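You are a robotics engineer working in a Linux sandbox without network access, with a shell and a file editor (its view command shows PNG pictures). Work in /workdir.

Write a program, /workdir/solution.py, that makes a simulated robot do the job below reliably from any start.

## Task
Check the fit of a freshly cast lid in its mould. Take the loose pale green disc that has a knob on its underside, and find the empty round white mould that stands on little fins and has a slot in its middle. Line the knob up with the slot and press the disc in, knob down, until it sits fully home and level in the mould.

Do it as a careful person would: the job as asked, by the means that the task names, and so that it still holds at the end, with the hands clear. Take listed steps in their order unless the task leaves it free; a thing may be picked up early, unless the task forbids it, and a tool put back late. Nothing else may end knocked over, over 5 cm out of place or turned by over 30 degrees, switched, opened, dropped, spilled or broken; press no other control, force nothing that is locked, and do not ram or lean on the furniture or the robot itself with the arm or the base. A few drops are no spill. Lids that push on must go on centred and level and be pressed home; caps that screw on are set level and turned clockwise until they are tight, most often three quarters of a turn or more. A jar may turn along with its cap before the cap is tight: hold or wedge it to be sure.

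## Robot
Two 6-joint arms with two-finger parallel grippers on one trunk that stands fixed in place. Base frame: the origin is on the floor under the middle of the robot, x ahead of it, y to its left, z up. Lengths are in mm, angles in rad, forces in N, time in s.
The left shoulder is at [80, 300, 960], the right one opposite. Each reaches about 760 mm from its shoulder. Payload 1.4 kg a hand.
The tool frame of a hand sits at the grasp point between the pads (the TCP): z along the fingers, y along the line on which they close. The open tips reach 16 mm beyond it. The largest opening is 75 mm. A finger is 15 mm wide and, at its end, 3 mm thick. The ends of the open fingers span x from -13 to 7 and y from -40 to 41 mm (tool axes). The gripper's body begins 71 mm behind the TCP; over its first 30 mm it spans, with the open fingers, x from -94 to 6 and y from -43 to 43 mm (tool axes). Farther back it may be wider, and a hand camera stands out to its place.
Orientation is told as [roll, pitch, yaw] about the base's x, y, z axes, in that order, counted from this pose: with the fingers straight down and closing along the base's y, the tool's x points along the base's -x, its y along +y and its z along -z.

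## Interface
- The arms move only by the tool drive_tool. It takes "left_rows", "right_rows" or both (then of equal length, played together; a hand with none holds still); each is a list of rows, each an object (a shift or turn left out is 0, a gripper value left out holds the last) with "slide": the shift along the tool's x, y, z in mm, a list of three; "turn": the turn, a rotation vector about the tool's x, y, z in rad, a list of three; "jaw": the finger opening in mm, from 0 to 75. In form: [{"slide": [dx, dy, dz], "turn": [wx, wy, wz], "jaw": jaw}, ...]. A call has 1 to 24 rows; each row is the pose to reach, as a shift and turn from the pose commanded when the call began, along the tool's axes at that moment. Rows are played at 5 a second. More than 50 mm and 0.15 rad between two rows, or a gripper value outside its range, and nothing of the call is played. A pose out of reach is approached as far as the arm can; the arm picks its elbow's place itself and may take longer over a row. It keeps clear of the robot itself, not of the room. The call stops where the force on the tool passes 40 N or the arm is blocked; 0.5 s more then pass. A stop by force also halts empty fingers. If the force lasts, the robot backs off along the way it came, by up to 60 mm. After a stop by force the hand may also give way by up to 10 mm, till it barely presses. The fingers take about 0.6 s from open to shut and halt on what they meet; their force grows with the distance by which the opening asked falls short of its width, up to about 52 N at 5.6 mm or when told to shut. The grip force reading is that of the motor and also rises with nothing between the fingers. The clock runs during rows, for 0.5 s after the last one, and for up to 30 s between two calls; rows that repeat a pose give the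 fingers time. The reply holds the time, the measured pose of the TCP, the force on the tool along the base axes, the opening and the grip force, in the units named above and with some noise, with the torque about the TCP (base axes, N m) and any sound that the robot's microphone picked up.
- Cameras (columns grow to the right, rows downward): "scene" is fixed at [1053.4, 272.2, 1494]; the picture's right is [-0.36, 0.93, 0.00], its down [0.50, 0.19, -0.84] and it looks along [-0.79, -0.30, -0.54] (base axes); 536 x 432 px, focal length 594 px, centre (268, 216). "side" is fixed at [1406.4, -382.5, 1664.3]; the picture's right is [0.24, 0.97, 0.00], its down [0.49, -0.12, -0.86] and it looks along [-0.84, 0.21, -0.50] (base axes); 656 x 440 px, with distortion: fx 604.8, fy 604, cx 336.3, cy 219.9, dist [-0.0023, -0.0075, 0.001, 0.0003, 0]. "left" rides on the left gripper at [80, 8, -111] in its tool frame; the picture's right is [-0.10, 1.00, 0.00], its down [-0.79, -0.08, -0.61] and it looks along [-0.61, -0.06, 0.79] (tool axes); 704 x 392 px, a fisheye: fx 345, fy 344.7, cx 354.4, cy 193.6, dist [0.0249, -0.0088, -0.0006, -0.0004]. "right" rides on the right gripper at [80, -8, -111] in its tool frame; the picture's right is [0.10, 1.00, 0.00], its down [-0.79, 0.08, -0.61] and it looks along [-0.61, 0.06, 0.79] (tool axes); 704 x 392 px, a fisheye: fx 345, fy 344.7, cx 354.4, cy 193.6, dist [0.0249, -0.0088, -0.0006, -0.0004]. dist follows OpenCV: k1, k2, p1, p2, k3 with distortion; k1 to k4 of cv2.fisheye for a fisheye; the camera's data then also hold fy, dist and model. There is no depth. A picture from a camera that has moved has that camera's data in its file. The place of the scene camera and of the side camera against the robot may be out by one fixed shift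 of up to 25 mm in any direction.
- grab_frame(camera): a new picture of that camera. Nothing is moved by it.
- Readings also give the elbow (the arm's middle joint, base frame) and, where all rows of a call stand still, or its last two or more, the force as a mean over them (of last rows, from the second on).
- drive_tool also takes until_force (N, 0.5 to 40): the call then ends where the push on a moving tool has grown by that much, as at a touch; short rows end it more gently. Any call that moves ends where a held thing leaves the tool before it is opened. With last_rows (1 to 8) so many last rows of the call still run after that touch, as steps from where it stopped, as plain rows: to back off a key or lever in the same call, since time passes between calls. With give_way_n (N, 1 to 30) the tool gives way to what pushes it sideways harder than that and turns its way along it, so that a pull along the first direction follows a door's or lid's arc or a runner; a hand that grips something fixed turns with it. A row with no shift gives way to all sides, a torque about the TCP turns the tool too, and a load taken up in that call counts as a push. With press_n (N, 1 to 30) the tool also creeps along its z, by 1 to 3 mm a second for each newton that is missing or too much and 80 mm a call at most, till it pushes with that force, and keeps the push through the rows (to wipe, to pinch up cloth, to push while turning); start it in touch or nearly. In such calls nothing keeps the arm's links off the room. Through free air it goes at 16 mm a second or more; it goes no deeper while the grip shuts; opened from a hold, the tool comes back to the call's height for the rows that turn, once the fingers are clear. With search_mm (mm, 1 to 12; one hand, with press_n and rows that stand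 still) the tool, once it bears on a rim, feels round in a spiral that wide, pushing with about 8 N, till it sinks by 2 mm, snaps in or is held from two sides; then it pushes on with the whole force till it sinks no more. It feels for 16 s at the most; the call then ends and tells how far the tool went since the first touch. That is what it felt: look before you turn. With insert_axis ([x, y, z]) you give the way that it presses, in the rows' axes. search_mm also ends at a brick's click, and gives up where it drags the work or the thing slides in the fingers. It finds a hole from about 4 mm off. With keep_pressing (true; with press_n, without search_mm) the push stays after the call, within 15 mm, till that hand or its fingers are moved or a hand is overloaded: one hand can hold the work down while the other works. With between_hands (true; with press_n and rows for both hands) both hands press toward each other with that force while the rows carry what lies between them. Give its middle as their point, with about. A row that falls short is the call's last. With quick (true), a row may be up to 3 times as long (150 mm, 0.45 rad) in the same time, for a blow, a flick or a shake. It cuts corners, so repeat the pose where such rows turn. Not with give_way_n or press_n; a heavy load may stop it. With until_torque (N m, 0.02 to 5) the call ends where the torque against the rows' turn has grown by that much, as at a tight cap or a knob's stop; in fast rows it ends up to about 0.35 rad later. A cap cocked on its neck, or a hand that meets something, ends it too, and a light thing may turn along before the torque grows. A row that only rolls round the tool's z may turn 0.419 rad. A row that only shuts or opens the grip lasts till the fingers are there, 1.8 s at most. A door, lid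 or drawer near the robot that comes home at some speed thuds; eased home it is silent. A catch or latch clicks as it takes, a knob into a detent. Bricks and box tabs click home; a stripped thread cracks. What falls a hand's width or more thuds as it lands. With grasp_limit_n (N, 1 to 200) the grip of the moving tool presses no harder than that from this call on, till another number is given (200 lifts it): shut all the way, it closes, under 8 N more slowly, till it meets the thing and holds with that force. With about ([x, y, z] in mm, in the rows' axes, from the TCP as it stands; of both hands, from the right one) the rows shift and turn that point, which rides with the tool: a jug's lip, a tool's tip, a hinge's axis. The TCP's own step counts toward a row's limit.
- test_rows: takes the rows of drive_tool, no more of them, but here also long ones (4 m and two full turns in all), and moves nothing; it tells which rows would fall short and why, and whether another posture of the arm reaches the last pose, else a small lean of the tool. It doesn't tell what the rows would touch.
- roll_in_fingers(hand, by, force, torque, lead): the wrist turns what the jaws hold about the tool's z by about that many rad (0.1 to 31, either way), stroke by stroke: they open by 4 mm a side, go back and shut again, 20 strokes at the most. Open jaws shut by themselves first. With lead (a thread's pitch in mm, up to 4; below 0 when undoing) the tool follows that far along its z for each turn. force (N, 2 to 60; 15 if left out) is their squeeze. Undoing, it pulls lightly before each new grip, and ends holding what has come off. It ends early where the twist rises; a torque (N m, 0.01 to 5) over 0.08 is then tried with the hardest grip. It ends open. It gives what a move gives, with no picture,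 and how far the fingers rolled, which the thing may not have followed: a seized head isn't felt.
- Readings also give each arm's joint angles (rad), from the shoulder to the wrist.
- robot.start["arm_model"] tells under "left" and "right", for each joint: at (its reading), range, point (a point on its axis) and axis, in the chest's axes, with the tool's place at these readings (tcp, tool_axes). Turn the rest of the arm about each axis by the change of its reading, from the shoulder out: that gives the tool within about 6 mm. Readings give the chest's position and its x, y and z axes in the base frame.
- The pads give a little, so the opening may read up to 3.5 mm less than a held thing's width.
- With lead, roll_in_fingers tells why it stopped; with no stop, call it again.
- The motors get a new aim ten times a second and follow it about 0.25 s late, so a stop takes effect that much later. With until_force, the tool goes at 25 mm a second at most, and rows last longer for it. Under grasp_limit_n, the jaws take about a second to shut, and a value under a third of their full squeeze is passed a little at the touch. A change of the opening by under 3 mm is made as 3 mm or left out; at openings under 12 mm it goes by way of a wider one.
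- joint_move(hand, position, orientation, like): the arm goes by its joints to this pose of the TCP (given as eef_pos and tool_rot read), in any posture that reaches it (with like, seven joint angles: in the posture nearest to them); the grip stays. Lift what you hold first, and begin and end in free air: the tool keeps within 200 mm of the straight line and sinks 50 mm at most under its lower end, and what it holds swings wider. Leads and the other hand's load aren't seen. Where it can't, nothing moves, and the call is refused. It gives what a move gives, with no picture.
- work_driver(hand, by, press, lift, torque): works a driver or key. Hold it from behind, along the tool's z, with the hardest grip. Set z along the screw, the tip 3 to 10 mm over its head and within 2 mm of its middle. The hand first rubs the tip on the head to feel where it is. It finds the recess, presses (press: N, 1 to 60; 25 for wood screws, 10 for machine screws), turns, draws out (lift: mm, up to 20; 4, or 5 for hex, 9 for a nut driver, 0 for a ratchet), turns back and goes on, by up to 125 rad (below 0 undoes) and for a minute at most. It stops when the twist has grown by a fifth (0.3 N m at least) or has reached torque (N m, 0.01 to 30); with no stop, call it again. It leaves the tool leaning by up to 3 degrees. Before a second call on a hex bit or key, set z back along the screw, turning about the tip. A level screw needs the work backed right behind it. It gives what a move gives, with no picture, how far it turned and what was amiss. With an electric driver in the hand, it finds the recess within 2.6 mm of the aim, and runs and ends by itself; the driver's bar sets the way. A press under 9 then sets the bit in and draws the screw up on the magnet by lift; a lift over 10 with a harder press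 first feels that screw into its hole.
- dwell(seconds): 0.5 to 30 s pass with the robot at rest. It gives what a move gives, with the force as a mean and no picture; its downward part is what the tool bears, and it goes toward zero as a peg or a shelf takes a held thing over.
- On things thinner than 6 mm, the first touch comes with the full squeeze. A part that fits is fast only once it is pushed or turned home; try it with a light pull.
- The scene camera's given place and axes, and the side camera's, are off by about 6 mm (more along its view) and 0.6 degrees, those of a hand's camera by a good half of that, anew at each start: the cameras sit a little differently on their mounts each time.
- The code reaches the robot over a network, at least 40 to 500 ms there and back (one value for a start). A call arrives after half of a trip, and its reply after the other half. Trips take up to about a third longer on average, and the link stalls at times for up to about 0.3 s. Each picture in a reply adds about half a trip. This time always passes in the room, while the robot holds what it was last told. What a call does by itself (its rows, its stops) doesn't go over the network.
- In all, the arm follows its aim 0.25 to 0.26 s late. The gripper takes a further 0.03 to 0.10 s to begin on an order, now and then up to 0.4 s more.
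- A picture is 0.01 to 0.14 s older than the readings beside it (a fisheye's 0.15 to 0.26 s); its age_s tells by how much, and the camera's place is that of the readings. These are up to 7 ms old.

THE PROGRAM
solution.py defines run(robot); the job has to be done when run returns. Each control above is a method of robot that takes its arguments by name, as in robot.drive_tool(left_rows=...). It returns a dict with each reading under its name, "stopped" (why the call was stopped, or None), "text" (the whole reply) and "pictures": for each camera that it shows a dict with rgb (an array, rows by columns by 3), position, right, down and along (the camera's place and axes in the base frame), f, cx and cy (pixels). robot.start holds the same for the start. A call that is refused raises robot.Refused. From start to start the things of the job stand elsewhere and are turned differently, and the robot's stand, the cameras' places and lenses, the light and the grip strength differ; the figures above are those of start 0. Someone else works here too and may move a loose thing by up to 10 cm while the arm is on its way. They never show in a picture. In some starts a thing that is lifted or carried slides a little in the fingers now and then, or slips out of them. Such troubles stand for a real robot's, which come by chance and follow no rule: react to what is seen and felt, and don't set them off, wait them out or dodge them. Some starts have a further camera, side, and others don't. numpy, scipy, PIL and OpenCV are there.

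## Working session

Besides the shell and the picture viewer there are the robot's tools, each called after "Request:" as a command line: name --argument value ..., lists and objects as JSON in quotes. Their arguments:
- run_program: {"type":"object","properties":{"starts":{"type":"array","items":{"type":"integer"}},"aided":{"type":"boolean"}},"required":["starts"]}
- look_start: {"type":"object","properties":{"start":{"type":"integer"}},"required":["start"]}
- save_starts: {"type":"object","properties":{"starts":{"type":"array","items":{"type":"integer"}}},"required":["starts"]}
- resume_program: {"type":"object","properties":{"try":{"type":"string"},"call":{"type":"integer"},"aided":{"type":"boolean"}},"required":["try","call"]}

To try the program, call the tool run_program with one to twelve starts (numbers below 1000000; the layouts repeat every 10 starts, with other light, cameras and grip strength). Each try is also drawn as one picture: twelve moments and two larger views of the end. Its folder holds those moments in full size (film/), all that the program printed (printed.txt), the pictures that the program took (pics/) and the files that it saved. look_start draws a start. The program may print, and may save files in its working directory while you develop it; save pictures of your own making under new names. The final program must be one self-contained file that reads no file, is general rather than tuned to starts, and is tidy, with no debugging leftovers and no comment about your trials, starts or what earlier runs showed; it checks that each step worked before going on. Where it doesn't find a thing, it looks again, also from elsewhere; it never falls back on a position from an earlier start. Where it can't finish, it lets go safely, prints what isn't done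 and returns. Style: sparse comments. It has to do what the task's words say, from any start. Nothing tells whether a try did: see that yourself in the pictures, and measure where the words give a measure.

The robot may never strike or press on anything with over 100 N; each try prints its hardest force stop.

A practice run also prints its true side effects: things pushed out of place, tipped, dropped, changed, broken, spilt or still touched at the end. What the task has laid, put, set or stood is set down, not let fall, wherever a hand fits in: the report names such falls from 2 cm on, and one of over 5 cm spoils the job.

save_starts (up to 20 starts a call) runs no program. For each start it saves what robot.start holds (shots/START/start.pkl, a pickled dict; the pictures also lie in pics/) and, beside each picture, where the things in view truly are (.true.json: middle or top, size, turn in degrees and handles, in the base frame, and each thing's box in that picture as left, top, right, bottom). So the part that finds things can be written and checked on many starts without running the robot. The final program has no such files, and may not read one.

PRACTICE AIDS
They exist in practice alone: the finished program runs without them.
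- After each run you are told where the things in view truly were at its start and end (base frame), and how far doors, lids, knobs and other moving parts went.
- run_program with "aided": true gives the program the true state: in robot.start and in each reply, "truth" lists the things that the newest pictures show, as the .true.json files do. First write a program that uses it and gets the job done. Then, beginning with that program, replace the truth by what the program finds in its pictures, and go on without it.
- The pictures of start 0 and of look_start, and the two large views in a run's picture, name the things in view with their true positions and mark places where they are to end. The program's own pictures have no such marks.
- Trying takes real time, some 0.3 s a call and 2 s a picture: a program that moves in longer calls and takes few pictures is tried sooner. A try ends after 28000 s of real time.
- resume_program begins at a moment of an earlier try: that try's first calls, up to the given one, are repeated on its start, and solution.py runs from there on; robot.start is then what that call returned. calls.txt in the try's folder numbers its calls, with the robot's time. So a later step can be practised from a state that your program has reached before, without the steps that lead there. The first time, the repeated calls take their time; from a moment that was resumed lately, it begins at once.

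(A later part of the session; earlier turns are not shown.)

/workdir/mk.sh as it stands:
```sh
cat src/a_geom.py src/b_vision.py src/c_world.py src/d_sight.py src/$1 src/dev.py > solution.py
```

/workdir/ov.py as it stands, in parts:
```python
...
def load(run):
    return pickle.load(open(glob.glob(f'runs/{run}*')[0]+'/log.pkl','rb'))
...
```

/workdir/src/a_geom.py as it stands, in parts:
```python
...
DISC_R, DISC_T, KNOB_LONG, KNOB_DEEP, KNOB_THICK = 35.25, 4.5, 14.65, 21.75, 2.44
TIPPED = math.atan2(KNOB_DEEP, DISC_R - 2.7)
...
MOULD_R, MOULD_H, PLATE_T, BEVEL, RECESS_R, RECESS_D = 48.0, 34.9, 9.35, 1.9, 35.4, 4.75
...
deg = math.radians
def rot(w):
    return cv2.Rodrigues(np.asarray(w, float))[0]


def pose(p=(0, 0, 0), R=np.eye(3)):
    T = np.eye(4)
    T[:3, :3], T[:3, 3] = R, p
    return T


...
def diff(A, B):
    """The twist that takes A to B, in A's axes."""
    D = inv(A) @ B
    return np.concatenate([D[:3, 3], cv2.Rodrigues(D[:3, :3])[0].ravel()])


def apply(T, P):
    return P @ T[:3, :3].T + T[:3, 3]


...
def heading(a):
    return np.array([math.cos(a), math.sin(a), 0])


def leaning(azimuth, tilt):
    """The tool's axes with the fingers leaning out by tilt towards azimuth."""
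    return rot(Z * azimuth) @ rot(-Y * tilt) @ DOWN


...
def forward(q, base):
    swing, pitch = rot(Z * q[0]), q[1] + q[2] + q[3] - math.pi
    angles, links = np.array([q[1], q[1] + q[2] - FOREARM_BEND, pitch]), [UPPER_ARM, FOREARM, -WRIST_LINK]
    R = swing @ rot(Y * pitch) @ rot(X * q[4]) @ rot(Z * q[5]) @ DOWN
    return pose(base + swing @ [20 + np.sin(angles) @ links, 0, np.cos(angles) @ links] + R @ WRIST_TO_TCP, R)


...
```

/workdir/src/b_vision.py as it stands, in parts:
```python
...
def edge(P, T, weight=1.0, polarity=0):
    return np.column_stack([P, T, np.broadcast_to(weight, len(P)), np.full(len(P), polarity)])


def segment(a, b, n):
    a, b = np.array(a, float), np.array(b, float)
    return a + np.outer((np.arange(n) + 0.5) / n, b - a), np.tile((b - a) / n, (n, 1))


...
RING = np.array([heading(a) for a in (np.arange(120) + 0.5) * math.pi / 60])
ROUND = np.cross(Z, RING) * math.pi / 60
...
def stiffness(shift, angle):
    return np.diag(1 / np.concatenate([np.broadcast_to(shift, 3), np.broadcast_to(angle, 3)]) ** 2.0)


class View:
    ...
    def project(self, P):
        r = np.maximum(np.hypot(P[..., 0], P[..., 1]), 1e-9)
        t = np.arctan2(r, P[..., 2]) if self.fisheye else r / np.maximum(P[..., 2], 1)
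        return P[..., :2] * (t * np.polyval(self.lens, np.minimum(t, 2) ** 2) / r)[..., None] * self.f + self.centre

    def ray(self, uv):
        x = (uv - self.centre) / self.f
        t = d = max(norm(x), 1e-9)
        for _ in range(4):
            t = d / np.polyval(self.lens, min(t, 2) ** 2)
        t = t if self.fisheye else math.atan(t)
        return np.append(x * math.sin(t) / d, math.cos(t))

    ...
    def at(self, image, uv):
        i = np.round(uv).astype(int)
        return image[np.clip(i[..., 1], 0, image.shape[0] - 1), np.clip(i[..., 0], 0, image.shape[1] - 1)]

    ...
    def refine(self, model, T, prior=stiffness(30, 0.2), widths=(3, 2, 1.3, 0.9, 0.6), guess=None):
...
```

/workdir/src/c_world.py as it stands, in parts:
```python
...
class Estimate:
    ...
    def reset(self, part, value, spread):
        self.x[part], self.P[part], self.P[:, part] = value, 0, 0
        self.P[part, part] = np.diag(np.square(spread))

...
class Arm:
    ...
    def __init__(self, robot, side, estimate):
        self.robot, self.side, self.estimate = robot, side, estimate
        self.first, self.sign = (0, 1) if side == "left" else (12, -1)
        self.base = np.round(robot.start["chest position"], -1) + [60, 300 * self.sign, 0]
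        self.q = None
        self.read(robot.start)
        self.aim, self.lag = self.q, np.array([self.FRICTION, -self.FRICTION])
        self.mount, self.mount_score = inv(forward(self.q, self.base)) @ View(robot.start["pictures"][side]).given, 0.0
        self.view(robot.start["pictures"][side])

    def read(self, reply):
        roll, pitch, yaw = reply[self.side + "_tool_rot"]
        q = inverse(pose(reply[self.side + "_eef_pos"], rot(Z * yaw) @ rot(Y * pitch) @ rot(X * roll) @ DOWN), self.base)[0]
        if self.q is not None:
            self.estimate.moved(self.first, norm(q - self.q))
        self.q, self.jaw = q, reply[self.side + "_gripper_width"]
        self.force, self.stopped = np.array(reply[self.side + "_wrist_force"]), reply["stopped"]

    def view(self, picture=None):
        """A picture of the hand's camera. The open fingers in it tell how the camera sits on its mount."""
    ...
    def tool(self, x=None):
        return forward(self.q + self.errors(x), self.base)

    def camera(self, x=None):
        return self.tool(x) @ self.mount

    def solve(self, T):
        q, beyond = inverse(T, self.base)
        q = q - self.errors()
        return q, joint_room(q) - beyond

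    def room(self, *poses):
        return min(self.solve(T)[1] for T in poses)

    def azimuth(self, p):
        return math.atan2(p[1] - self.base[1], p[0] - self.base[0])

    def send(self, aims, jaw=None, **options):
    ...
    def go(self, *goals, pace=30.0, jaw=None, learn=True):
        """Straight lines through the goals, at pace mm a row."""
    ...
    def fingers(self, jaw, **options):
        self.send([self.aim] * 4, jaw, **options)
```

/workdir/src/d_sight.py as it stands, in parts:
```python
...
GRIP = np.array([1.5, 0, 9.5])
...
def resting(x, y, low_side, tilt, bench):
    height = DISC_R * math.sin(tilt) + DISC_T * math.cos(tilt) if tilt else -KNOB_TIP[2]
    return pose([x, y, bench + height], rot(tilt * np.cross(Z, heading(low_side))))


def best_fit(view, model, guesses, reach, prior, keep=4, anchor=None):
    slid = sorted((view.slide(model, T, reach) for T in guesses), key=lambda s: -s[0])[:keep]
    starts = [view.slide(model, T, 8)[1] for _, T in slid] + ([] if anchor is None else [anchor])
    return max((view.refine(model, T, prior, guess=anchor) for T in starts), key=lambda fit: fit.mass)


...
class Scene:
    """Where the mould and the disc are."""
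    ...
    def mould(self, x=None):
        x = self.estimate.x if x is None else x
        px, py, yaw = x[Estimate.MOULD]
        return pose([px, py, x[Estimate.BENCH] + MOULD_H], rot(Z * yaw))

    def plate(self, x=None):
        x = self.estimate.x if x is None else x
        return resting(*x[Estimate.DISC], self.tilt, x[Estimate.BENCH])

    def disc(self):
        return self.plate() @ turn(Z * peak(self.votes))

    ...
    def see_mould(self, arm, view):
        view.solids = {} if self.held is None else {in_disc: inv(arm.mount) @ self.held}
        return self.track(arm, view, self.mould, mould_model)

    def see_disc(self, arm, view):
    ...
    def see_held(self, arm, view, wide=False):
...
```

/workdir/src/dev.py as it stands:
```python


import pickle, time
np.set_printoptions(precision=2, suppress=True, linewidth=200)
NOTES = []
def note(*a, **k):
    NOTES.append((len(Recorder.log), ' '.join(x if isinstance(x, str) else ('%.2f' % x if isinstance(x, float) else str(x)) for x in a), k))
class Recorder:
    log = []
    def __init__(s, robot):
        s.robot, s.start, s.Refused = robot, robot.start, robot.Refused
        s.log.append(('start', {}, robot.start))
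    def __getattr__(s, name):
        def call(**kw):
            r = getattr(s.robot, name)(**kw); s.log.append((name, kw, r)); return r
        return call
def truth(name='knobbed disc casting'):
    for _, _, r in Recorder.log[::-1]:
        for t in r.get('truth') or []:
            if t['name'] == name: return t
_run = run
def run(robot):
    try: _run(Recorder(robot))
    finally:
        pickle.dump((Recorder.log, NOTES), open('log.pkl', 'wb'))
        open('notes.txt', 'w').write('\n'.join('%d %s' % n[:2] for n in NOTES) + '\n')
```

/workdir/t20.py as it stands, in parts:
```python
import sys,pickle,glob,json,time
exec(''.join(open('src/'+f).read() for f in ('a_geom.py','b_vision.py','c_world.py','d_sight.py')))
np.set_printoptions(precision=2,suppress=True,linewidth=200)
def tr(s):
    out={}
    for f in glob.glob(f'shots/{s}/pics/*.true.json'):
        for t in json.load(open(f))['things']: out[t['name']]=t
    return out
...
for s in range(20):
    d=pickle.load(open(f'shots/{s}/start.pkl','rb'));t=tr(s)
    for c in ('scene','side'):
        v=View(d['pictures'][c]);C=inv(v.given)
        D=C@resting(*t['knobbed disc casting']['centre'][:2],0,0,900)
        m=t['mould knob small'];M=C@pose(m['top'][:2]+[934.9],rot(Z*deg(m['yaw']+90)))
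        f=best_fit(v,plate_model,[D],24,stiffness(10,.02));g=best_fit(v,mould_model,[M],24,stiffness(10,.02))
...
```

```bash
cd /workdir; cat > t21.py <<'E'
import sys,pickle,glob,json,time
exec(''.join(open('src/'+f).read() for f in ('a_geom.py','b_vision.py','c_world.py','d_sight.py')))
np.set_printoptions(precision=2,suppress=True,linewidth=200)
def tr(s):
    out={}
    for f in glob.glob(f'shots/{s}/pics/*.true.json'):
        for t in json.load(open(f))['things']: out[t['name']]=t
    return out
def cues(v):
    soft=cv2.GaussianBlur(v.rgb,(0,0),1.2)+4
    grey=v.tones[...,0]; 
    green=np.log(soft[...,1]/np.sqrt(soft[...,0]*soft[...,2]))
    bright=grey>=np.percentile(grey,75); white=np.median(grey[bright])
    v.green=green-np.median(green[bright]); v.light=grey/white
    around=cv2.morphologyEx(v.light,cv2.MORPH_CLOSE,np.ones((15,15)))
    return ((v.green>.04)&(v.green<.22)&(v.light>.4)&(v.free==2)), (v.light<.82*around)&(around>.75)&(v.free==2)
def blobs(v,C,mask,level,low,high):
    _,_,st,cen=cv2.connectedComponentsWithStats(mask.astype(np.uint8))
    for s,uv in zip(st[1:],cen[1:]):
        r=C[:3,:3]@v.ray(uv)
        if r[2]>-.1: continue
        d=(level-C[2,3])/r[2];p=C[:3,3]+d*r
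        if low<max(s[2:4])*d/v.f[0]<high and 300<p[0] and math.hypot(p[0]-60,abs(p[1])-300)<850 and s[4]>4: yield p
def ring(eye): return edge(RING*MOULD_R-Z*2,ROUND*MOULD_R)
for s in range(int(sys.argv[1]),int(sys.argv[2])):
    d=pickle.load(open(f'shots/{s}/start.pkl','rb'));t=tr(s)
    for c in ('scene','side'):
        if c not in d['pictures']: continue
        t0=time.time();v=View(d['pictures'][c]);C=v.given;g,k=cues(v);out=[]
        for p in blobs(v,C,g,922,35,100):
            fits=[(best_fit(v,plate_model,[inv(C)@resting(p[0],p[1],a,tl,900)],14,stiffness([5,5,5],.02)),a,tl) for a,tl in [(0,0)]+[(a,TIPPED) for a in np.arange(12)*math.pi/6]]
            f,a,tl=max(fits,key=lambda f:f[0].mass)
            P=apply(f.T,np.vstack([RING*10,RING*25]));gg=np.median(v.at(v.green,v.project(P)))
            rr=v.refine(ring,f.T,stiffness([1.5,1.5,1.5],.02),(2,1.3,.9,.6)).score
            out.append((f.score,gg,rr,tl,norm(p[:2]-t['knobbed disc casting']['centre'][:2])))
        print(s,c,'D',' '.join('[%.2f g%.2f r%.2f t%.1f d%.0f]'%o for o in sorted(out)[::-1][:4]),len(out),'%.1fs'%(time.time()-t0));out=[]
        for p in blobs(v,C,k,930,10,45):
            f=best_fit(v,mould_model,[inv(C)@pose(p+Z*4.75,rot(Z*a)) for a in np.arange(8)*math.pi/8],10,stiffness([5,5,5],[.02,.02,.2]),2)
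            sl=np.median(v.at(v.light,v.project(apply(f.T,segment([-11,0,-4.75],[11,0,-4.75],12)[0]))));fl=np.percentile(v.at(v.light,v.project(apply(f.T,RING*22-Z*4.75))),20)
            out.append((f.score,sl/fl,norm(p[:2]-t['mould knob small']['top'][:2])))
        print(s,c,'   M',' '.join('[%.2f s%.2f d%.0f]'%o for o in sorted(out)[::-1][:4]),len(out),'%.1fs'%(time.time()-t0))
E
python t21.py 0 20
```

```text
0 scene D [0.56 g0.11 r0.13 t0.6 d247] [0.49 g0.12 r0.30 t0.0 d35] 2 1.0s
0 scene    M [0.61 s0.45 d27] [0.14 s1.12 d41] [0.12 s0.87 d250] 3 1.2s
0 side D [0.55 g0.11 r0.31 t0.0 d24] [0.46 g0.02 r0.18 t0.6 d426] [0.45 g0.04 r0.57 t0.6 d606] [0.42 g0.12 r0.10 t0.6 d284] 8 2.7s
0 side    M [0.58 s0.66 d38] [0.55 s0.66 d21] [0.26 s0.22 d408] [0.25 s0.86 d276] 12 4.4s
1 scene D [0.67 g0.11 r0.27 t0.0 d33] [0.59 g0.01 r0.80 t0.6 d970] [0.57 g0.03 r0.80 t0.6 d736] [0.39 g0.50 r0.19 t0.6 d185] 6 1.4s
1 scene    M [0.57 s0.69 d35] [0.48 s1.03 d179] [0.35 s0.92 d356] [0.25 s1.00 d219] 30 5.6s
1 side D [0.86 g0.02 r0.86 t0.6 d351] [0.57 g0.11 r0.29 t0.0 d7] [0.42 g0.47 r0.16 t0.6 d188] [0.40 g0.53 r0.15 t0.6 d228] 5 1.3s
1 side    M [0.66 s0.43 d7] [0.36 s0.90 d55] [0.25 s0.92 d259] [0.23 s0.91 d730] 12 2.4s
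2 scene D [0.68 g0.10 r0.22 t0.0 d10] [0.61 g0.47 r0.17 t0.6 d181] [0.53 g0.10 r0.49 t0.6 d145] [0.44 g0.03 r0.31 t0.6 d175] 5 1.2s
2 scene    M [0.68 s0.61 d10] [0.10 s2.55 d537] 2 1.3s
2 side D [0.74 g0.02 r0.80 t0.6 d390] [0.65 g0.10 r0.28 t0.0 d12] [0.42 g0.49 r0.14 t0.6 d196] [0.39 g0.05 r0.25 t0.6 d264] 6 1.5s
2 side    M [0.51 s0.77 d42] [0.50 s0.75 d12] [0.41 s1.05 d147] [0.41 s1.05 d188] 26 3.9s
3 scene D [0.58 g0.12 r0.27 t0.0 d38] [0.51 g0.04 r0.42 t0.6 d562] [0.49 g-0.00 r0.74 t0.6 d495] [0.41 g0.49 r0.26 t0.6 d322] 8 1.8s
3 scene    M [0.57 s0.64 d37] [0.44 s1.02 d42] [0.27 s1.01 d286] [0.24 s1.01 d233] 24 3.8s
3 side D [0.59 g0.10 r0.23 t0.0 d23] [0.47 g0.06 r0.54 t0.6 d623] [0.42 g0.01 r0.42 t0.6 d849] 3 1.0s
3 side    M [0.68 s0.56 d22] [0.49 s0.77 d38] [0.22 s0.49 d218] [0.19 s1.01 d738] 9 1.8s
4 scene D [0.62 g0.10 r0.32 t0.0 d14] [0.45 g0.09 r0.34 t0.6 d222] [0.37 g0.47 r0.22 t0.6 d196] [0.20 g0.10 r0.08 t0.6 d370] 4 1.1s
4 scene    M [0.66 s0.66 d15] [0.25 s0.83 d208] [0.24 s0.93 d248] [0.21 s1.01 d219] 9 1.8s
4 side D [0.63 g0.10 r0.30 t0.0 d12] [0.58 g0.47 r0.06 t0.6 d163] [0.40 g0.09 r0.01 t0.6 d185] [0.18 g0.03 r0.07 t0.0 d344] 4 1.0s
4 side    M [0.67 s0.42 d8] [0.15 s0.83 d144] [0.10 s0.97 d53] [0.08 s0.97 d50] 5 1.5s
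5 scene D [0.58 g0.03 r0.82 t0.6 d785] [0.56 g0.06 r0.36 t0.6 d1019] [0.54 g-0.01 r0.76 t0.6 d730] [0.52 g0.11 r0.32 t0.0 d8] 8 1.8s
5 scene    M [0.59 s0.63 d31] [0.58 s0.62 d4] [0.58 s0.63 d35] [0.53 s1.03 d183] 30 4.3s
5 side D [0.66 g0.02 r0.70 t0.6 d323] [0.59 g0.11 r0.11 t0.0 d15] [0.51 g0.00 r0.70 t0.6 d206] [0.34 g0.10 r0.09 t0.6 d277] 9 2.0s
5 side    M [0.58 s0.65 d10] [0.28 s0.87 d400] [0.28 s0.86 d385] [0.26 s0.76 d413] 30 4.5s
6 scene D [0.80 g0.10 r0.21 t0.0 d4] [0.49 g0.49 r0.23 t0.6 d329] [0.47 g0.34 r0.09 t0.6 d457] [0.20 g0.11 r0.04 t0.6 d285] 4 1.0s
6 scene    M [0.55 s0.67 d6] [0.28 s0.63 d613] [0.27 s0.85 d649] [0.25 s1.01 d397] 26 3.3s
6 side D [0.66 g0.11 r0.19 t0.0 d23] [0.47 g0.01 r0.63 t0.6 d284] [0.44 g0.07 r0.05 t0.6 d752] [0.40 g0.49 r0.19 t0.6 d332] 7 2.0s
6 side    M [0.70 s0.45 d16] [0.65 s0.48 d36] [0.25 s1.00 d254] [0.24 s3.48 d875] 31 5.0s
7 scene D [0.58 g-0.00 r0.66 t0.6 d682] [0.57 g-0.01 r0.81 t0.6 d638] [0.55 g0.11 r0.34 t0.0 d12] [0.46 g0.05 r0.16 t0.6 d943] 6 1.5s
7 scene    M [0.57 s0.46 d20] [0.27 s0.86 d316] [0.25 s1.36 d650] [0.24 s1.02 d185] 28 4.4s
7 side D [0.58 g0.10 r0.17 t0.0 d11] [0.54 g0.09 r0.25 t0.6 d643] [0.39 g0.48 r0.24 t0.6 d200] [0.38 g0.02 r0.73 t0.6 d301] 7 2.0s
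7 side    M [0.53 s0.60 d8] [0.50 s0.60 d52] [0.23 s0.92 d501] [0.23 s1.00 d199] 38 5.4s
8 scene D [0.54 g0.10 r0.28 t0.0 d20] 1 0.5s
8 scene    M [0.69 s0.70 d24] [0.53 s1.03 d31] 2 0.7s
8 side D [0.71 g0.55 r0.10 t0.6 d345] [0.60 g-0.00 r0.70 t0.6 d683] [0.58 g0.10 r0.16 t0.0 d8] [0.39 g0.02 r0.19 t0.6 d477] 4 1.1s
8 side    M [0.64 s0.69 d13] [0.38 s0.94 d47] [0.20 s2.38 d773] [0.20 s1.23 d706] 13 2.2s
9 scene D [0.66 g0.11 r0.25 t0.0 d25] [0.51 g-0.00 r0.64 t0.6 d475] [0.41 g0.48 r0.26 t0.6 d327] [0.25 g-0.00 r0.18 t0.6 d505] 5 1.2s
9 scene    M [0.66 s0.61 d23] [0.50 s1.04 d36] [0.25 s1.64 d672] [0.23 s1.01 d203] 27 3.5s
9 side D [0.63 g0.05 r0.14 t0.0 d13] [0.50 g0.05 r0.36 t0.6 d854] [0.37 g0.48 r0.11 t0.6 d308] [0.28 g0.09 r0.00 t0.6 d441] 6 1.4s
9 side    M [0.51 s0.77 d56] [0.51 s0.77 d19] [0.22 s1.32 d584] [0.21 s1.01 d241] 20 3.1s
10 scene D [0.59 g0.10 r0.30 t0.0 d24] [0.55 g0.47 r0.10 t0.6 d219] 2 0.7s
10 scene    M [0.63 s0.48 d20] [0.40 s1.03 d34] [0.09 s0.86 d42] [0.08 s0.88 d35] 5 1.1s
10 side D [0.71 g0.10 r0.24 t0.0 d6] [0.50 g0.02 r0.21 t0.0 d533] [0.48 g0.32 r0.07 t0.6 d521] [0.44 g0.49 r0.14 t0.6 d247] 8 1.8s
10 side    M [0.58 s0.54 d8] [0.58 s0.54 d42] [0.57 s0.54 d45] [0.44 s1.06 d180] 37 5.4s
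11 scene D [0.61 g0.11 r0.29 t0.0 d2] [0.43 g0.40 r0.27 t0.0 d349] [0.41 g0.11 r0.23 t0.6 d141] [0.41 g0.47 r0.18 t0.6 d180] 6 1.6s
11 scene    M [0.71 s0.59 d9] [0.24 s0.76 d279] [0.22 s1.20 d372] [0.22 s0.96 d212] 21 3.8s
11 side D [0.57 g0.11 r0.31 t0.0 d23] [0.54 g0.01 r0.57 t0.6 d1009] [0.45 g0.57 r0.80 t0.0 d214] [0.40 g0.50 r0.53 t0.0 d174] 6 1.9s
11 side    M [0.64 s0.57 d33] [0.50 s1.02 d44] [0.24 s0.81 d346] [0.22 s1.19 d294] 8 2.7s
12 scene D [0.63 g0.11 r0.28 t0.0 d34] [0.61 g0.01 r0.84 t0.6 d971] [0.42 g0.02 r0.23 t0.6 d455] [0.39 g0.49 r0.26 t0.6 d202] 8 1.8s
12 scene    M [0.63 s0.68 d36] [0.49 s1.02 d194] [0.26 s0.89 d284] [0.25 s1.01 d163] 27 4.1s
12 side D [0.64 g0.10 r0.19 t0.0 d11] [0.55 g0.03 r0.23 t0.6 d684] [0.54 g-0.01 r0.75 t0.6 d260] [0.42 g0.48 r0.25 t0.6 d193] 5 1.4s
12 side    M [0.57 s0.70 d8] [0.55 s0.70 d52] [0.45 s1.05 d175] [0.45 s1.05 d141] 27 3.9s
13 scene D [0.57 g0.11 r0.19 t0.0 d7] [0.54 g0.49 r0.43 t0.0 d291] [0.32 g0.04 r0.03 t0.6 d428] [0.29 g0.05 r0.35 t0.6 d357] 4 1.0s
13 scene    M [0.65 s0.64 d3] [0.47 s1.05 d47] [0.26 s1.50 d688] [0.24 s1.03 d230] 29 3.5s
13 side D [0.75 g0.10 r0.32 t0.0 d23] [0.74 g0.01 r0.79 t0.6 d861] [0.46 g0.49 r0.10 t0.6 d318] [0.32 g0.10 r0.00 t0.6 d468] 7 1.6s
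13 side    M [0.63 s0.67 d59] [0.61 s0.67 d25] [0.21 s1.00 d200] [0.19 s0.63 d422] 16 3.2s
14 scene D [0.57 g0.47 r0.08 t0.6 d162] [0.56 g0.10 r0.25 t0.0 d16] [0.43 g0.08 r0.23 t0.6 d172] [0.16 g0.03 r0.05 t0.6 d356] 4 1.1s
14 scene    M [0.62 s0.37 d14] [0.43 s0.75 d46] [0.12 s0.74 d155] [0.11 s1.01 d41] 6 1.7s
14 side D [0.57 g0.08 r0.33 t0.0 d18] [0.52 g-0.02 r0.57 t0.6 d580] [0.47 g0.01 r0.60 t0.6 d583] [0.43 g0.48 r0.44 t0.0 d167] 6 1.4s
14 side    M [0.59 s0.75 d42] [0.58 s0.75 d22] [0.26 s0.93 d312] [0.25 s1.51 d586] 14 2.6s
15 scene D [0.58 g0.11 r0.37 t0.0 d15] [0.45 g0.11 r0.12 t0.6 d289] [0.37 g0.02 r0.59 t0.6 d534] [0.36 g0.48 r0.18 t0.6 d332] 6 1.4s
15 scene    M [0.69 s0.61 d25] [0.25 s0.87 d306] [0.20 s0.75 d193] [0.19 s1.82 d668] 14 2.5s
15 side D [0.51 g0.03 r0.61 t0.6 d339] [0.45 g0.01 r0.68 t0.6 d211] [0.43 g0.11 r0.62 t0.0 d287] [0.42 g0.10 r0.02 t0.6 d26] 6 1.6s
15 side    M [0.59 s0.71 d42] [0.58 s0.71 d23] [0.29 s1.15 d877] [0.28 s0.82 d413] 23 3.5s
16 scene D [0.66 g0.09 r0.21 t0.0 d11] [0.43 g0.09 r0.22 t0.6 d312] [0.41 g0.47 r0.17 t0.6 d330] [0.40 g-0.00 r0.55 t0.6 d271] 4 1.0s
16 scene    M [0.60 s0.46 d10] [0.49 s0.54 d39] [0.31 s1.02 d40] [0.21 s0.71 d592] 28 3.5s
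16 side D [0.67 g0.10 r0.14 t0.0 d13] [0.51 g0.02 r0.60 t0.6 d796] [0.43 g0.04 r0.80 t0.6 d787] 3 1.1s
16 side    M [0.61 s0.62 d16] [0.18 s0.47 d209] [0.16 s0.82 d446] [0.15 s0.85 d407] 9 2.0s
17 scene D [0.67 g0.01 r0.68 t0.6 d930] [0.66 g0.10 r0.23 t0.0 d11] [0.45 g0.48 r0.18 t0.6 d195] [0.44 g0.10 r0.25 t0.6 d203] 6 1.5s
17 scene    M [0.54 s0.58 d47] [0.53 s0.59 d14] [0.48 s0.56 d44] [0.43 s1.05 d192] 32 4.1s
17 side D [0.71 g0.09 r0.20 t0.0 d18] [0.65 g0.13 r0.01 t0.0 d643] [0.50 g0.47 r0.18 t0.6 d176] [0.49 g-0.00 r0.58 t0.6 d308] 5 1.2s
17 side    M [0.63 s0.62 d47] [0.61 s0.62 d17] [0.58 s0.61 d38] [0.35 s1.06 d108] 28 3.7s
18 scene D [0.54 g0.11 r0.29 t0.0 d25] [0.32 g0.13 r0.13 t0.6 d329] 2 0.8s
18 scene    M [0.66 s0.45 d31] [0.08 s0.96 d28] [0.08 s0.90 d28] 3 1.0s
18 side D [0.65 g0.48 r0.28 t0.0 d227] [0.62 g0.11 r0.16 t0.0 d15] [0.32 g0.04 r0.07 t0.6 d637] 3 0.8s
18 side    M [0.75 s0.63 d17] [0.73 s0.63 d39] [0.24 s0.55 d294] [0.19 s0.86 d249] 9 1.5s
19 scene D [0.57 g0.12 r0.28 t0.0 d10] [0.42 g0.11 r0.17 t0.6 d332] 2 0.6s
19 scene    M [0.74 s0.57 d7] [0.13 s0.86 d56] [0.11 s0.87 d52] [0.08 s0.87 d41] 4 1.0s
19 side D [0.57 g0.12 r0.19 t0.0 d20] [0.48 g0.49 r0.47 t0.0 d303] [0.37 g0.01 r0.54 t0.6 d440] [0.35 g0.11 r0.59 t0.0 d359] 5 1.3s
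19 side    M [0.63 s0.56 d15] [0.22 s1.18 d910] [0.18 s1.70 d977] [0.15 s1.01 d167] 12 2.4s
```

```bash
cd /workdir; cat > src/x3.py <<'E'
def grasp(azimuth, tilt):
    return pose(-Z * DISC_T / 2, leaning(azimuth, tilt)) @ pose(-GRIP)
def raised(T, h): return pose(Z * h) @ T
KJ = np.array([80, 80, 80, 10, 10, 10]) * 1e3
def run(robot):
    s = Scene(robot); est = s.estimate
    d, m = truth(), truth('mould knob small')
    est.reset(est.DISC, d['centre'][:2] + [0], [3, 3, 1]); est.reset(est.MOULD, m['top'][:2] + [deg(m['yaw'] + 90)], [3, 3, .05])
    for b in s.arms:
        T = b.tool()
        if T[2, 3] < 1000: b.go(pose([T[0, 3] - 30, T[1, 3], 1020], leaning(0, deg(15))))
    a = s.arms[1]
    def look(mould=True):
        v = a.view()
        ok = s.see_disc(a, v) if s.held is None else s.see_held(a, v)
        if mould: s.see_mould(a, v)
        return ok
    def survey(b, p, da, back, up, tilt):
        az = b.azimuth(p) + da
        for extra in range(0, 300, 10):
            T = pose(p - heading(az) * (back + extra) + Z * up, leaning(az, deg(tilt)))
            if b.room(T) > 8: return b.go(T)
    def tr():
        t = truth(); m = truth('mould knob small'); return 'truth %s %s %s | %s %s' % (t['centre'], t['yaw'], t['tilt'], m['top'], m['yaw'])
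    p = s.plate()[:3, 3]
    survey(a, p, 0, 110, 100, 28); look()
    for da in (.5, -.5):
        survey(a, p, da, 70, 25, 48); look()
    def pick():
        D = s.disc(); G = grasp(a.azimuth(D[:3, 3]) - math.atan2(D[1, 0], D[0, 0]), deg(45))
        for back in (50, 20, 0):
            a.go(s.disc() @ G @ pose(-Z * back), pace=25 if back > 30 else 8); look(False)
            if truth()['tilt'] > 5: return False
        s.held = inv(a.tool()) @ s.disc()
        a.fingers(62); note('grip', a.jaw)
        a.go(raised(a.tool(), 12), pace=8); s.see_held(a, a.view(), True); note('in hand', diff(inv(G), s.held) * [1, 1, 1, 57, 57, 57], tr())
        return True
    for i in range(4):
        if not pick(): break
        D = s.disc()
        a.go(raised(D, 4) @ inv(s.held), pace=4); look(False); note('above', diff(D, a.tool() @ s.held) * [1, 1, 1, 57, 57, 57], tr())
        a.go(raised(D, -0.5) @ inv(s.held), pace=2, learn=False); look(False); note('down', diff(D, a.tool() @ s.held) * [1, 1, 1, 57, 57, 57], tr())
        a.fingers(75); s.held = None; a.view(); note('open', tr())
        a.go(a.tool() @ pose(-Z * 50), pace=8); a.robot.dwell(seconds=3); a.view(); note('back', tr())
        if truth()['tilt'] > 5: break
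        look(False)
    a.go(raised(a.tool(), 50))
    p = s.mould()[:3, 3]
    survey(a, p, 0, 90, 60, 40); s.see_mould(a, a.view())
    az = a.azimuth(p); R = leaning(az, deg(40)); tip = np.array([6.3, 0, 15.6])
    P = pose(apply(s.mould(), -Z * RECESS_D) - heading(az) * 20, R) @ pose(-tip)
    a.go(raised(P, 20), jaw=0); s.see_mould(a, a.view()); a.go(raised(P, 3), pace=5); s.see_mould(a, a.view())
    def lean(q, F):
        p0 = apply(forward(q, a.base), tip)
        J = np.column_stack([apply(forward(q + e * 1e-3, a.base), tip) - p0 for e in np.eye(6)]) * 1e3
        dq = J.T @ F / KJ
        return q + dq + a.lag.mean(0) + np.sign(dq) * np.minimum(abs(dq), a.FRICTION)
    def say(tag):
        v = a.view(); note(tag, 'tip', apply(a.tool(), tip) - apply(P, tip), 'F', a.force, a.stopped, tr())
    q = a.solve(P)[0]
    a.send([lean(q, -Z * f) for f in (1, 2, 3, 3, 3)]); say('press')
    for j in range(4):
        a.send([lean(a.solve(pose(-heading(az) * (j * 20 + u)) @ P)[0], -Z * 3 - heading(az) * 2) for u in (3, 6, 9, 12, 15, 18, 20, 20)]); say('drag')
    a.send([lean(a.q, -Z * f) for f in (2, 1, 0)]); say('ease')
    a.go(raised(a.tool(), 30), learn=False, pace=6); say('up')
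    p = np.array([*d['centre'][:2], 900]) + [-20, -130, 0]
    R = leaning(a.azimuth(p), deg(64))
    a.go(pose(p + Z * 90, R))
    for h in (60, 50, 45, 40, 35, 30):
        a.go(pose(p + Z * h, R), pace=4, learn=False); note('cam', h, a.camera()[:3, 3], a.tool()[:3, 3], (a.aim - a.q) * 1e3, a.force)
    a.go(pose(p + Z * 90, R), learn=False)
E
sh mk.sh x3.py
```

```text
(no output)
```

Request:
run_program --starts '[2,8,4]' --aided true

```text
start 2: the program crashed; ended at 113 s after 85 calls; force stops 0; side effects: none; picture: runs/009_start2/film.png
truly, at the start (base frame, mm): knobbed disc casting middle [587.0, -129.0, 913.0], turned -143.0 degrees; mould knob small top [583.0, 43.0, 930.0], turned -64.0 degrees; vibrator switch middle [625.0, -570.0, 929.0], turned to -0.0 degrees (shut 0.0, open 50.0); ink pad middle [649.0, 405.0, 907.0], turned -90.0 degrees; vibration dial middle [627.0, -622.0, 934.0], turned to 0.0 degrees (shut 0.0, open 120.0); mould drawer middle [553.0, 290.0, 775.0], slid to 0.0 (shut 0.0, open 360.0)
truly, at the end (base frame, mm): knobbed disc casting middle [583.0, -131.0, 913.0], turned -145.0 degrees; mould knob small top [583.0, 43.0, 930.0], turned -64.0 degrees; small finned lid mould middle [583.0, 43.0, 917.0], turned -64.0 degrees; flat pot lid middle [718.0, 5.0, 903.0], turned -90.0 degrees; small flat lid mould middle [723.0, 120.0, 905.0], turned -90.0 degrees; flat disc casting middle [752.0, -109.0, 912.0], turned -90.0 degrees; large flat lid mould middle [752.0, -109.0, 907.0], turned -90.0 degrees; thank-you card middle [655.0, 275.0, 900.0], turned -96.0 degrees; small candle middle [788.0, 197.0, 933.0], turned 10.0 degrees; finishing drawer middle [553.0, -290.0, 775.0], slid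 to 0.0 (shut 0.0, open 360.0); mould drawer middle [553.0, 290.0, 775.0], slid to 0.0 (shut 0.0, open 360.0); large candle middle [871.0, 96.0, 937.0], turned -75.0 degrees; knobbed pot lid middle [870.0, -96.0, 916.0], turned -70.0 degrees; ink pad middle [649.0, 405.0, 907.0], turned -90.0 degrees; small fluted pot middle [937.0, -43.0, 943.0], turned -90.0 degrees
truly, parts that move: vibrator switch turns from 0 (shut) to 50 (open) degrees: -0 at the start, -0 to -0 on the way, -0 at the end; vibration dial turns from 0 (shut) to 120 (open) degrees: 0 at the start, 0 to 0 on the way, 0 at the end; mould drawer slides from 0 (shut) to 360 (open) mm: 0 at the start, 0 to 0 on the way, 0 at the end; finishing drawer slides from 0 (shut) to 360 (open) mm: 0 at the start, 0 to 0 on the way, 0 at the end; vibrating plate slides from -2 (shut) to 5 (open) mm: 0 at the start, 0 to 0 on the way, 0 at the end
Traceback (most recent call last):
  File "solution.py", line 698, in run
    try: _run(Recorder(robot))
         ~~~~^^^^^^^^^^^^^^^^^
  File "solution.py", line 656, in run
    a.go(raised(P, 20), jaw=0); s.see_mould(a, a.view()); a.go(raised(P, 3), pace=5); s.see_mould(a, a.view())
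    ~~~~^^^^^^^^^^^^^^^^^^^^^^
  File "solution.py", line 475, in go
    raise Setback("a pose is out of the %s arm's reach" % self.side)
<run_path>.Setback: a pose is out of the right arm's reach

start 8: the program ran to its end; ended at 56 s after 37 calls; force stops 0; side effects: none; picture: runs/009_start8/film.png
truly, at the start (base frame, mm): knobbed disc casting middle [481.0, -140.0, 913.0], turned 106.0 degrees; mould knob small top [444.0, 51.0, 930.0], turned 73.0 degrees; small finned lid mould middle [444.0, 51.0, 917.0], turned 73.0 degrees; mould drawer middle [553.0, 240.0, 775.0], slid to 0.0 (shut 0.0, open 360.0); ink pad middle [649.0, 355.0, 907.0], turned -90.0 degrees; thank-you card middle [655.0, 225.0, 900.0], turned -96.0 degrees; ink pad lid middle [722.0, 355.0, 903.0], turned to 180.0 degrees (shut 0.0, open 180.0); finishing drawer middle [553.0, -340.0, 775.0], slid to 0.0 (shut 0.0, open 360.0); gift box lid middle [675.0, 510.0, 910.0], turned -87.0 degrees; vibrator switch middle [625.0, -620.0, 929.0], turned to -0.0 degrees (shut 0.0, open 50.0)
truly, at the end (base frame, mm): knobbed disc casting middle [419.0, -118.0, 912.0], turned 112.0 degrees; mould knob small top [445.0, 52.0, 930.0], turned 74.0 degrees; finishing drawer middle [553.0, -340.0, 775.0], slid to 0.0 (shut 0.0, open 360.0); small finned lid mould middle [445.0, 52.0, 917.0], turned 74.0 degrees; flat disc casting middle [752.0, -159.0, 912.0], turned -90.0 degrees; large flat lid mould middle [752.0, -159.0, 907.0], turned -90.0 degrees; mould drawer middle [553.0, 240.0, 775.0], slid to 0.0 (shut 0.0, open 360.0); ink pad middle [649.0, 355.0, 907.0], turned -90.0 degrees; flat pot lid middle [718.0, -45.0, 903.0], turned -90.0 degrees; thank-you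 card middle [655.0, 225.0, 900.0], turned -96.0 degrees; vibrator switch middle [625.0, -620.0, 929.0], turned to -0.0 degrees (shut 0.0, open 50.0); ink pad lid middle [722.0, 355.0, 903.0], turned to 180.0 degrees (shut 0.0, open 180.0); gift box lid middle [675.0, 510.0, 910.0], turned -87.0 degrees; vibrating plate middle [720.0, -610.0, 989.0], slid to 0.0 (shut -2.0, open 5.0); vibrating table middle [720.0, -610.0, 935.0], turned -90.0 degrees; knobbed pot lid middle [870.0, -146.0, 916.0], turned -70.0 degrees
truly, parts that move: mould drawer slides from 0 (shut) to 360 (open) mm: 0 at the start, 0 to 0 on the way, 0 at the end; ink pad lid turns from 0 (shut) to 180 (open) degrees: 180 at the start, 180 to 180 on the way, 180 at the end; finishing drawer slides from 0 (shut) to 360 (open) mm: 0 at the start, 0 to 0 on the way, 0 at the end; vibrator switch turns from 0 (shut) to 50 (open) degrees: -0 at the start, -0 to -0 on the way, -0 at the end; vibrating plate slides from -2 (shut) to 5 (open) mm: 0 at the start, 0 to 0 on the way, 0 at the end

start 4: the program crashed; ended at 150 s after 85 calls; force stops 0; side effects: none; picture: runs/009_start4/film.png
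truly, at the start (base frame, mm): knobbed disc casting middle [544.0, -61.0, 913.0], turned -62.0 degrees; mould knob small top [593.0, 141.0, 930.0], turned -90.0 degrees; small finned lid mould middle [593.0, 141.0, 917.0], turned -90.0 degrees; mould drawer middle [553.0, 290.0, 775.0], slid to 0.0 (shut 0.0, open 360.0); thank-you card middle [655.0, 275.0, 900.0], turned -96.0 degrees; ink pad middle [649.0, 405.0, 907.0], turned -90.0 degrees; vibrator switch middle [625.0, -570.0, 929.0], turned to -0.0 degrees (shut 0.0, open 50.0); vibration dial middle [627.0, -622.0, 934.0], turned to 0.0 degrees (shut 0.0, open 120.0); finishing drawer middle [553.0, -290.0, 775.0], slid to 0.0 (shut 0.0, open 360.0); ink pad lid middle [722.0, 405.0, 903.0], turned to 180.0 degrees (shut 0.0, open 180.0)
truly, at the end (base frame, mm): knobbed disc casting middle [537.0, -65.0, 913.0], turned -65.0 degrees; mould knob small top [593.0, 141.0, 930.0], turned -90.0 degrees; small finned lid mould middle [593.0, 141.0, 917.0], turned -90.0 degrees; flat pot lid middle [718.0, 5.0, 903.0], turned -90.0 degrees; small flat lid mould middle [723.0, 120.0, 905.0], turned -90.0 degrees; thank-you card middle [655.0, 275.0, 900.0], turned -96.0 degrees; flat disc casting middle [752.0, -109.0, 912.0], turned -90.0 degrees; large flat lid mould middle [752.0, -109.0, 907.0], turned -90.0 degrees; small candle middle [788.0, 197.0, 933.0], turned 10.0 degrees; mould drawer middle [553.0, 290.0, 775.0], slid to 0.0 (shut 0.0, open 360.0); large candle middle [871.0, 96.0, 937.0], turned -75.0 degrees; ink pad middle [649.0, 405.0, 907.0], turned -90.0 degrees; knobbed pot lid middle [870.0, -96.0, 916.0], turned -70.0 degrees; ink pad lid middle [722.0, 405.0, 903.0], turned to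 180.0 degrees (shut 0.0, open 180.0); finishing drawer middle [553.0, -290.0, 775.0], slid to 0.0 (shut 0.0, open 360.0); wick bar middle [895.0, 234.0, 987.0], turned -91.0 degrees
truly, parts that move: mould drawer slides from 0 (shut) to 360 (open) mm: 0 at the start, 0 to 0 on the way, 0 at the end; vibrator switch turns from 0 (shut) to 50 (open) degrees: -0 at the start, -0 to -0 on the way, -0 at the end; vibration dial turns from 0 (shut) to 120 (open) degrees: 0 at the start, 0 to 0 on the way, 0 at the end; finishing drawer slides from 0 (shut) to 360 (open) mm: 0 at the start, 0 to 0 on the way, 0 at the end; ink pad lid turns from 0 (shut) to 180 (open) degrees: 180 at the start, 180 to 180 on the way, 180 at the end
Traceback (most recent call last):
  File "solution.py", line 698, in run
    try: _run(Recorder(robot))
         ~~~~^^^^^^^^^^^^^^^^^
  File "solution.py", line 656, in run
    a.go(raised(P, 20), jaw=0); s.see_mould(a, a.view()); a.go(raised(P, 3), pace=5); s.see_mould(a, a.view())
    ~~~~^^^^^^^^^^^^^^^^^^^^^^
  File "solution.py", line 475, in go
    raise Setback("a pose is out of the %s arm's reach" % self.side)
<run_path>.Setback: a pose is out of the right arm's reach
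```

```bash
cd /workdir; for s in 2 4; do echo == $s; grep -E "grip|in hand|above|down|open|back" runs/009_start$s/notes.txt; done; echo == 8;  cat runs/009_start8/notes.txt | cut -c1-200
```

```text
== 2
14 grip 68.00
16 in hand [-0.31 -1.54  2.24 -0.06 -0.07  0.33] truth [585.0, -131.0, 920.0] -143.0 1 | [583.0, 43.0, 930.0] -64.0
18 above [-0.69  1.61  1.31  0.69 -0.21 -0.04] truth [585.0, -131.0, 914.0] -144.0 0 | [583.0, 43.0, 930.0] -64.0
20 down [ 0.65  0.63 -0.19  0.04  0.03  0.23] truth [585.0, -130.0, 913.0] -144.0 0 | [583.0, 43.0, 930.0] -64.0
22 open truth [585.0, -129.0, 913.0] -144.0 0 | [583.0, 43.0, 930.0] -64.0
25 back truth [585.0, -129.0, 913.0] -144.0 0 | [583.0, 43.0, 930.0] -64.0
33 grip 68.00
35 in hand [-0.51 -1.95 -0.84  0.08 -0.16  0.12] truth [585.0, -131.0, 922.0] -143.0 1 | [583.0, 43.0, 930.0] -64.0
37 above [0.41 2.35 2.47 0.3  0.06 0.14] truth [583.0, -131.0, 916.0] -144.0 0 | [583.0, 43.0, 930.0] -64.0
39 down [0.35 0.7  0.21 0.02 0.08 0.2 ] truth [584.0, -131.0, 913.0] -144.0 0 | [583.0, 43.0, 930.0] -64.0
41 open truth [584.0, -131.0, 913.0] -144.0 0 | [583.0, 43.0, 930.0] -64.0
44 back truth [584.0, -131.0, 913.0] -144.0 0 | [583.0, 43.0, 930.0] -64.0
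52 grip 68.00
54 in hand [-0.02 -0.51 -1.14  0.34  0.08  0.2 ] truth [584.0, -130.0, 922.0] -144.0 0 | [583.0, 43.0, 930.0] -64.0
56 above [ 0.45  0.7   2.07  0.21 -0.13  0.35] truth [582.0, -131.0, 915.0] -144.0 0 | [583.0, 43.0, 930.0] -64.0
58 down [-0.2  -0.73 -0.08 -0.3   0.   -0.16] truth [583.0, -131.0, 913.0] -144.0 0 | [583.0, 43.0, 930.0] -64.0
60 open truth [583.0, -131.0, 913.0] -144.0 0 | [583.0, 43.0, 930.0] -64.0
63 back truth [583.0, -131.0, 913.0] -144.0 0 | [583.0, 43.0, 930.0] -64.0
71 grip 68.00
73 in hand [-0.43 -2.01  0.56 -0.3  -0.22 -0.17] truth [581.0, -130.0, 920.0] -144.0 1 | [583.0, 43.0, 930.0] -64.0
75 above [-0.74 -1.52  5.98 -0.41  0.11  0.11] truth [583.0, -131.0, 919.0] -145.0 0 | [583.0, 43.0, 930.0] -64.0
77 down [-0.11 -0.39 -0.24 -0.39  0.03 -0.34] truth [583.0, -131.0, 913.0] -145.0 0 | [583.0, 43.0, 930.0] -64.0
79 open truth [583.0, -131.0, 913.0] -145.0 0 | [583.0, 43.0, 930.0] -64.0
82 back truth [583.0, -131.0, 913.0] -145.0 0 | [583.0, 43.0, 930.0] -64.0
== 4
14 grip 67.90
16 in hand [ 1.08 -0.03 -3.33 -0.12 -0.55  0.12] truth [542.0, -64.0, 918.0] -62.0 1 | [593.0, 141.0, 930.0] -90.0
18 above [-2.61 -0.64  0.08  0.19  0.64  0.13] truth [541.0, -63.0, 913.0] -62.0 1 | [593.0, 141.0, 930.0] -90.0
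20 down [-0.88 -0.02  0.45  0.08  0.04  0.23] truth [543.0, -62.0, 914.0] -62.0 1 | [593.0, 141.0, 930.0] -90.0
22 open truth [542.0, -63.0, 913.0] -62.0 0 | [593.0, 141.0, 930.0] -90.0
25 back truth [542.0, -63.0, 913.0] -62.0 0 | [593.0, 141.0, 930.0] -90.0
33 grip 67.90
35 in hand [ 0.36  0.03 -1.47 -0.17 -0.79  0.82] truth [540.0, -64.0, 920.0] -62.0 1 | [593.0, 141.0, 930.0] -90.0
37 above [-0.85 -1.39  6.11 -0.24 -0.02  0.21] truth [540.0, -64.0, 919.0] -63.0 1 | [593.0, 141.0, 930.0] -90.0
39 down [-0.97 -0.43 -0.69 -0.04  0.   -0.96] truth [539.0, -63.0, 913.0] -63.0 1 | [593.0, 141.0, 930.0] -90.0
41 open truth [539.0, -63.0, 913.0] -63.0 0 | [593.0, 141.0, 930.0] -90.0
44 back truth [539.0, -63.0, 913.0] -63.0 0 | [593.0, 141.0, 930.0] -90.0
52 grip 67.90
54 in hand [-1.1   0.16 -2.19 -0.28 -0.49  1.22] truth [539.0, -64.0, 922.0] -63.0 1 | [593.0, 141.0, 930.0] -90.0
56 above [-0.14 -0.8   2.19 -0.18  0.34 -1.16] truth [539.0, -65.0, 915.0] -65.0 1 | [593.0, 141.0, 930.0] -90.0
58 down [-0.13 -0.2  -0.22 -0.24  0.18 -0.42] truth [539.0, -64.0, 913.0] -64.0 1 | [593.0, 141.0, 930.0] -90.0
60 open truth [539.0, -64.0, 913.0] -64.0 0 | [593.0, 141.0, 930.0] -90.0
63 back truth [539.0, -64.0, 913.0] -64.0 0 | [593.0, 141.0, 930.0] -90.0
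71 grip 67.90
73 in hand [-0.69  0.17 -0.67 -0.13 -0.75  1.53] truth [536.0, -65.0, 920.0] -63.0 1 | [593.0, 141.0, 930.0] -90.0
75 above [-1.   -1.86  4.63 -0.18  0.23 -0.26] truth [537.0, -67.0, 918.0] -65.0 1 | [593.0, 141.0, 930.0] -90.0
77 down [-0.87 -0.35  0.37 -0.18  0.09 -0.91] truth [537.0, -65.0, 914.0] -65.0 1 | [593.0, 141.0, 930.0] -90.0
79 open truth [537.0, -65.0, 913.0] -65.0 0 | [593.0, 141.0, 930.0] -90.0
82 back truth [537.0, -65.0, 913.0] -65.0 0 | [593.0, 141.0, 930.0] -90.0
== 8
3 plate_model score 0.70 seen 1.00 px 53.01 odd 0.44 [-1.51  0.33 -0.53  1.38  0.59 -1.12]
3 spin 0.00 0.00 sum 0.00
3 mould_model score 0.71 seen 1.00 px 8.41 odd 3.28 [-0.8  -3.03 -3.31  0.12  0.19  0.49]
5 plate_model score 0.29 seen 1.00 px 11.51 odd 44.75 [ 6.4   9.97 23.84 -0.26 -0.8  -0.45]
5 mould_model score 0.50 seen 0.52 px 7.14 odd 1.08 [-1.3  -1.29  1.28  0.17  0.77 -2.65]
7 plate_model score 0.31 seen 1.00 px 12.49 odd 27.78 [ 8.47 13.41 20.95  3.3  -4.98 -1.02]
7 mould_model score 0.68 seen 0.84 px 12.58 odd 1.85 [ 1.07  3.42 -0.69 -0.23 -0.4   0.43]
9 plate_model score 0.31 seen 0.84 px 10.99 odd 79.90 [20.46 -7.67 31.88  0.09 -4.34 -0.38]
12 mould_model score 0.69 seen 1.00 px 11.33 odd 0.70 [-1.79 -1.74  0.84 -0.24 -0.1   0.04]
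14 mould_model score 0.69 seen 0.93 px 9.21 odd 1.15 [-1.37  1.02  0.8  -0.33 -0.26 -0.47]
16 mould_model score 0.63 seen 0.75 px 5.53 odd 0.68 [ 0.76 -0.23  0.09 -0.33 -0.18 -0.06]
18 press tip [-3.23 -3.71 -4.  ] F [0.6 0.2 6.5] None truth [419.0, -118.0, 912.0] 112.0 34 | [444.0, 51.0, 928.0] 73.0
20 drag tip [-11.5   -9.78  -1.09] F [4.3 4.3 5.7] None truth [419.0, -118.0, 912.0] 112.0 34 | [435.0, 46.0, 938.0] 75.0
22 drag tip [-44.41 -37.49 -20.76] F [3.1 2.5 2.8] None truth [419.0, -118.0, 912.0] 112.0 34 | [401.0, 12.0, 948.0] 103.0
24 drag tip [-61.99 -54.88 -28.91] F [2.7 2.6 0.6] None truth [419.0, -118.0, 912.0] 112.0 34 | [445.0, 52.0, 930.0] 74.0
26 drag tip [-76.71 -69.46 -29.02] F [2.8 4.1 1.4] None truth [419.0, -118.0, 912.0] 112.0 34 | [445.0, 52.0, 930.0] 74.0
28 ease tip [-76.59 -69.02 -28.92] F [-0.8  0.  -0.4] None truth [419.0, -118.0, 912.0] 112.0 34 | [445.0, 52.0, 930.0] 74.0
30 up tip [-75.45 -68.42   2.11] F [-1.7 -0.5 -0.5] None truth [419.0, -118.0, 912.0] 112.0 34 | [445.0, 52.0, 930.0] 74.0
32 cam 60 [ 324.77 -287.87  937.89] [ 461.79 -270.42  958.73] [ 2.74 -5.25 -1.06  3.   -1.44 -1.59] [-0.3  0.3 -2.5]
33 cam 50 [ 324.57 -287.83  927.33] [ 461.68 -270.22  947.47] [ 2.52 -8.54  0.61 -0.32 -2.16 -1.97] [-1.4  0.2 -1.1]
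34 cam 45 [ 323.27 -287.25  921.29] [ 460.33 -269.23  941.44] [-0.05 -6.04 -6.33  4.16 -2.55 -2.11] [ 3.  -0.3 -1.1]
35 cam 40 [ 325.06 -287.6   917.92] [ 462.06 -270.22  939.02] [ 1.27 -5.57 -1.02  5.33  1.12 -1.66] [-0.9 -0.9 -0.2]
36 cam 35 [ 323.92 -287.45  912.64] [ 461.09 -270.02  932.49] [ 0.22 -6.42  0.96 -4.81  2.05 -1.63] [-0.8 -0.5 -1.2]
37 cam 30 [ 325.46 -287.53  908.65] [ 462.43 -270.02  929.75] [ 1.12 -5.04  2.21  1.6   0.35 -1.99] [-0.9  0.2 -0.4]
```

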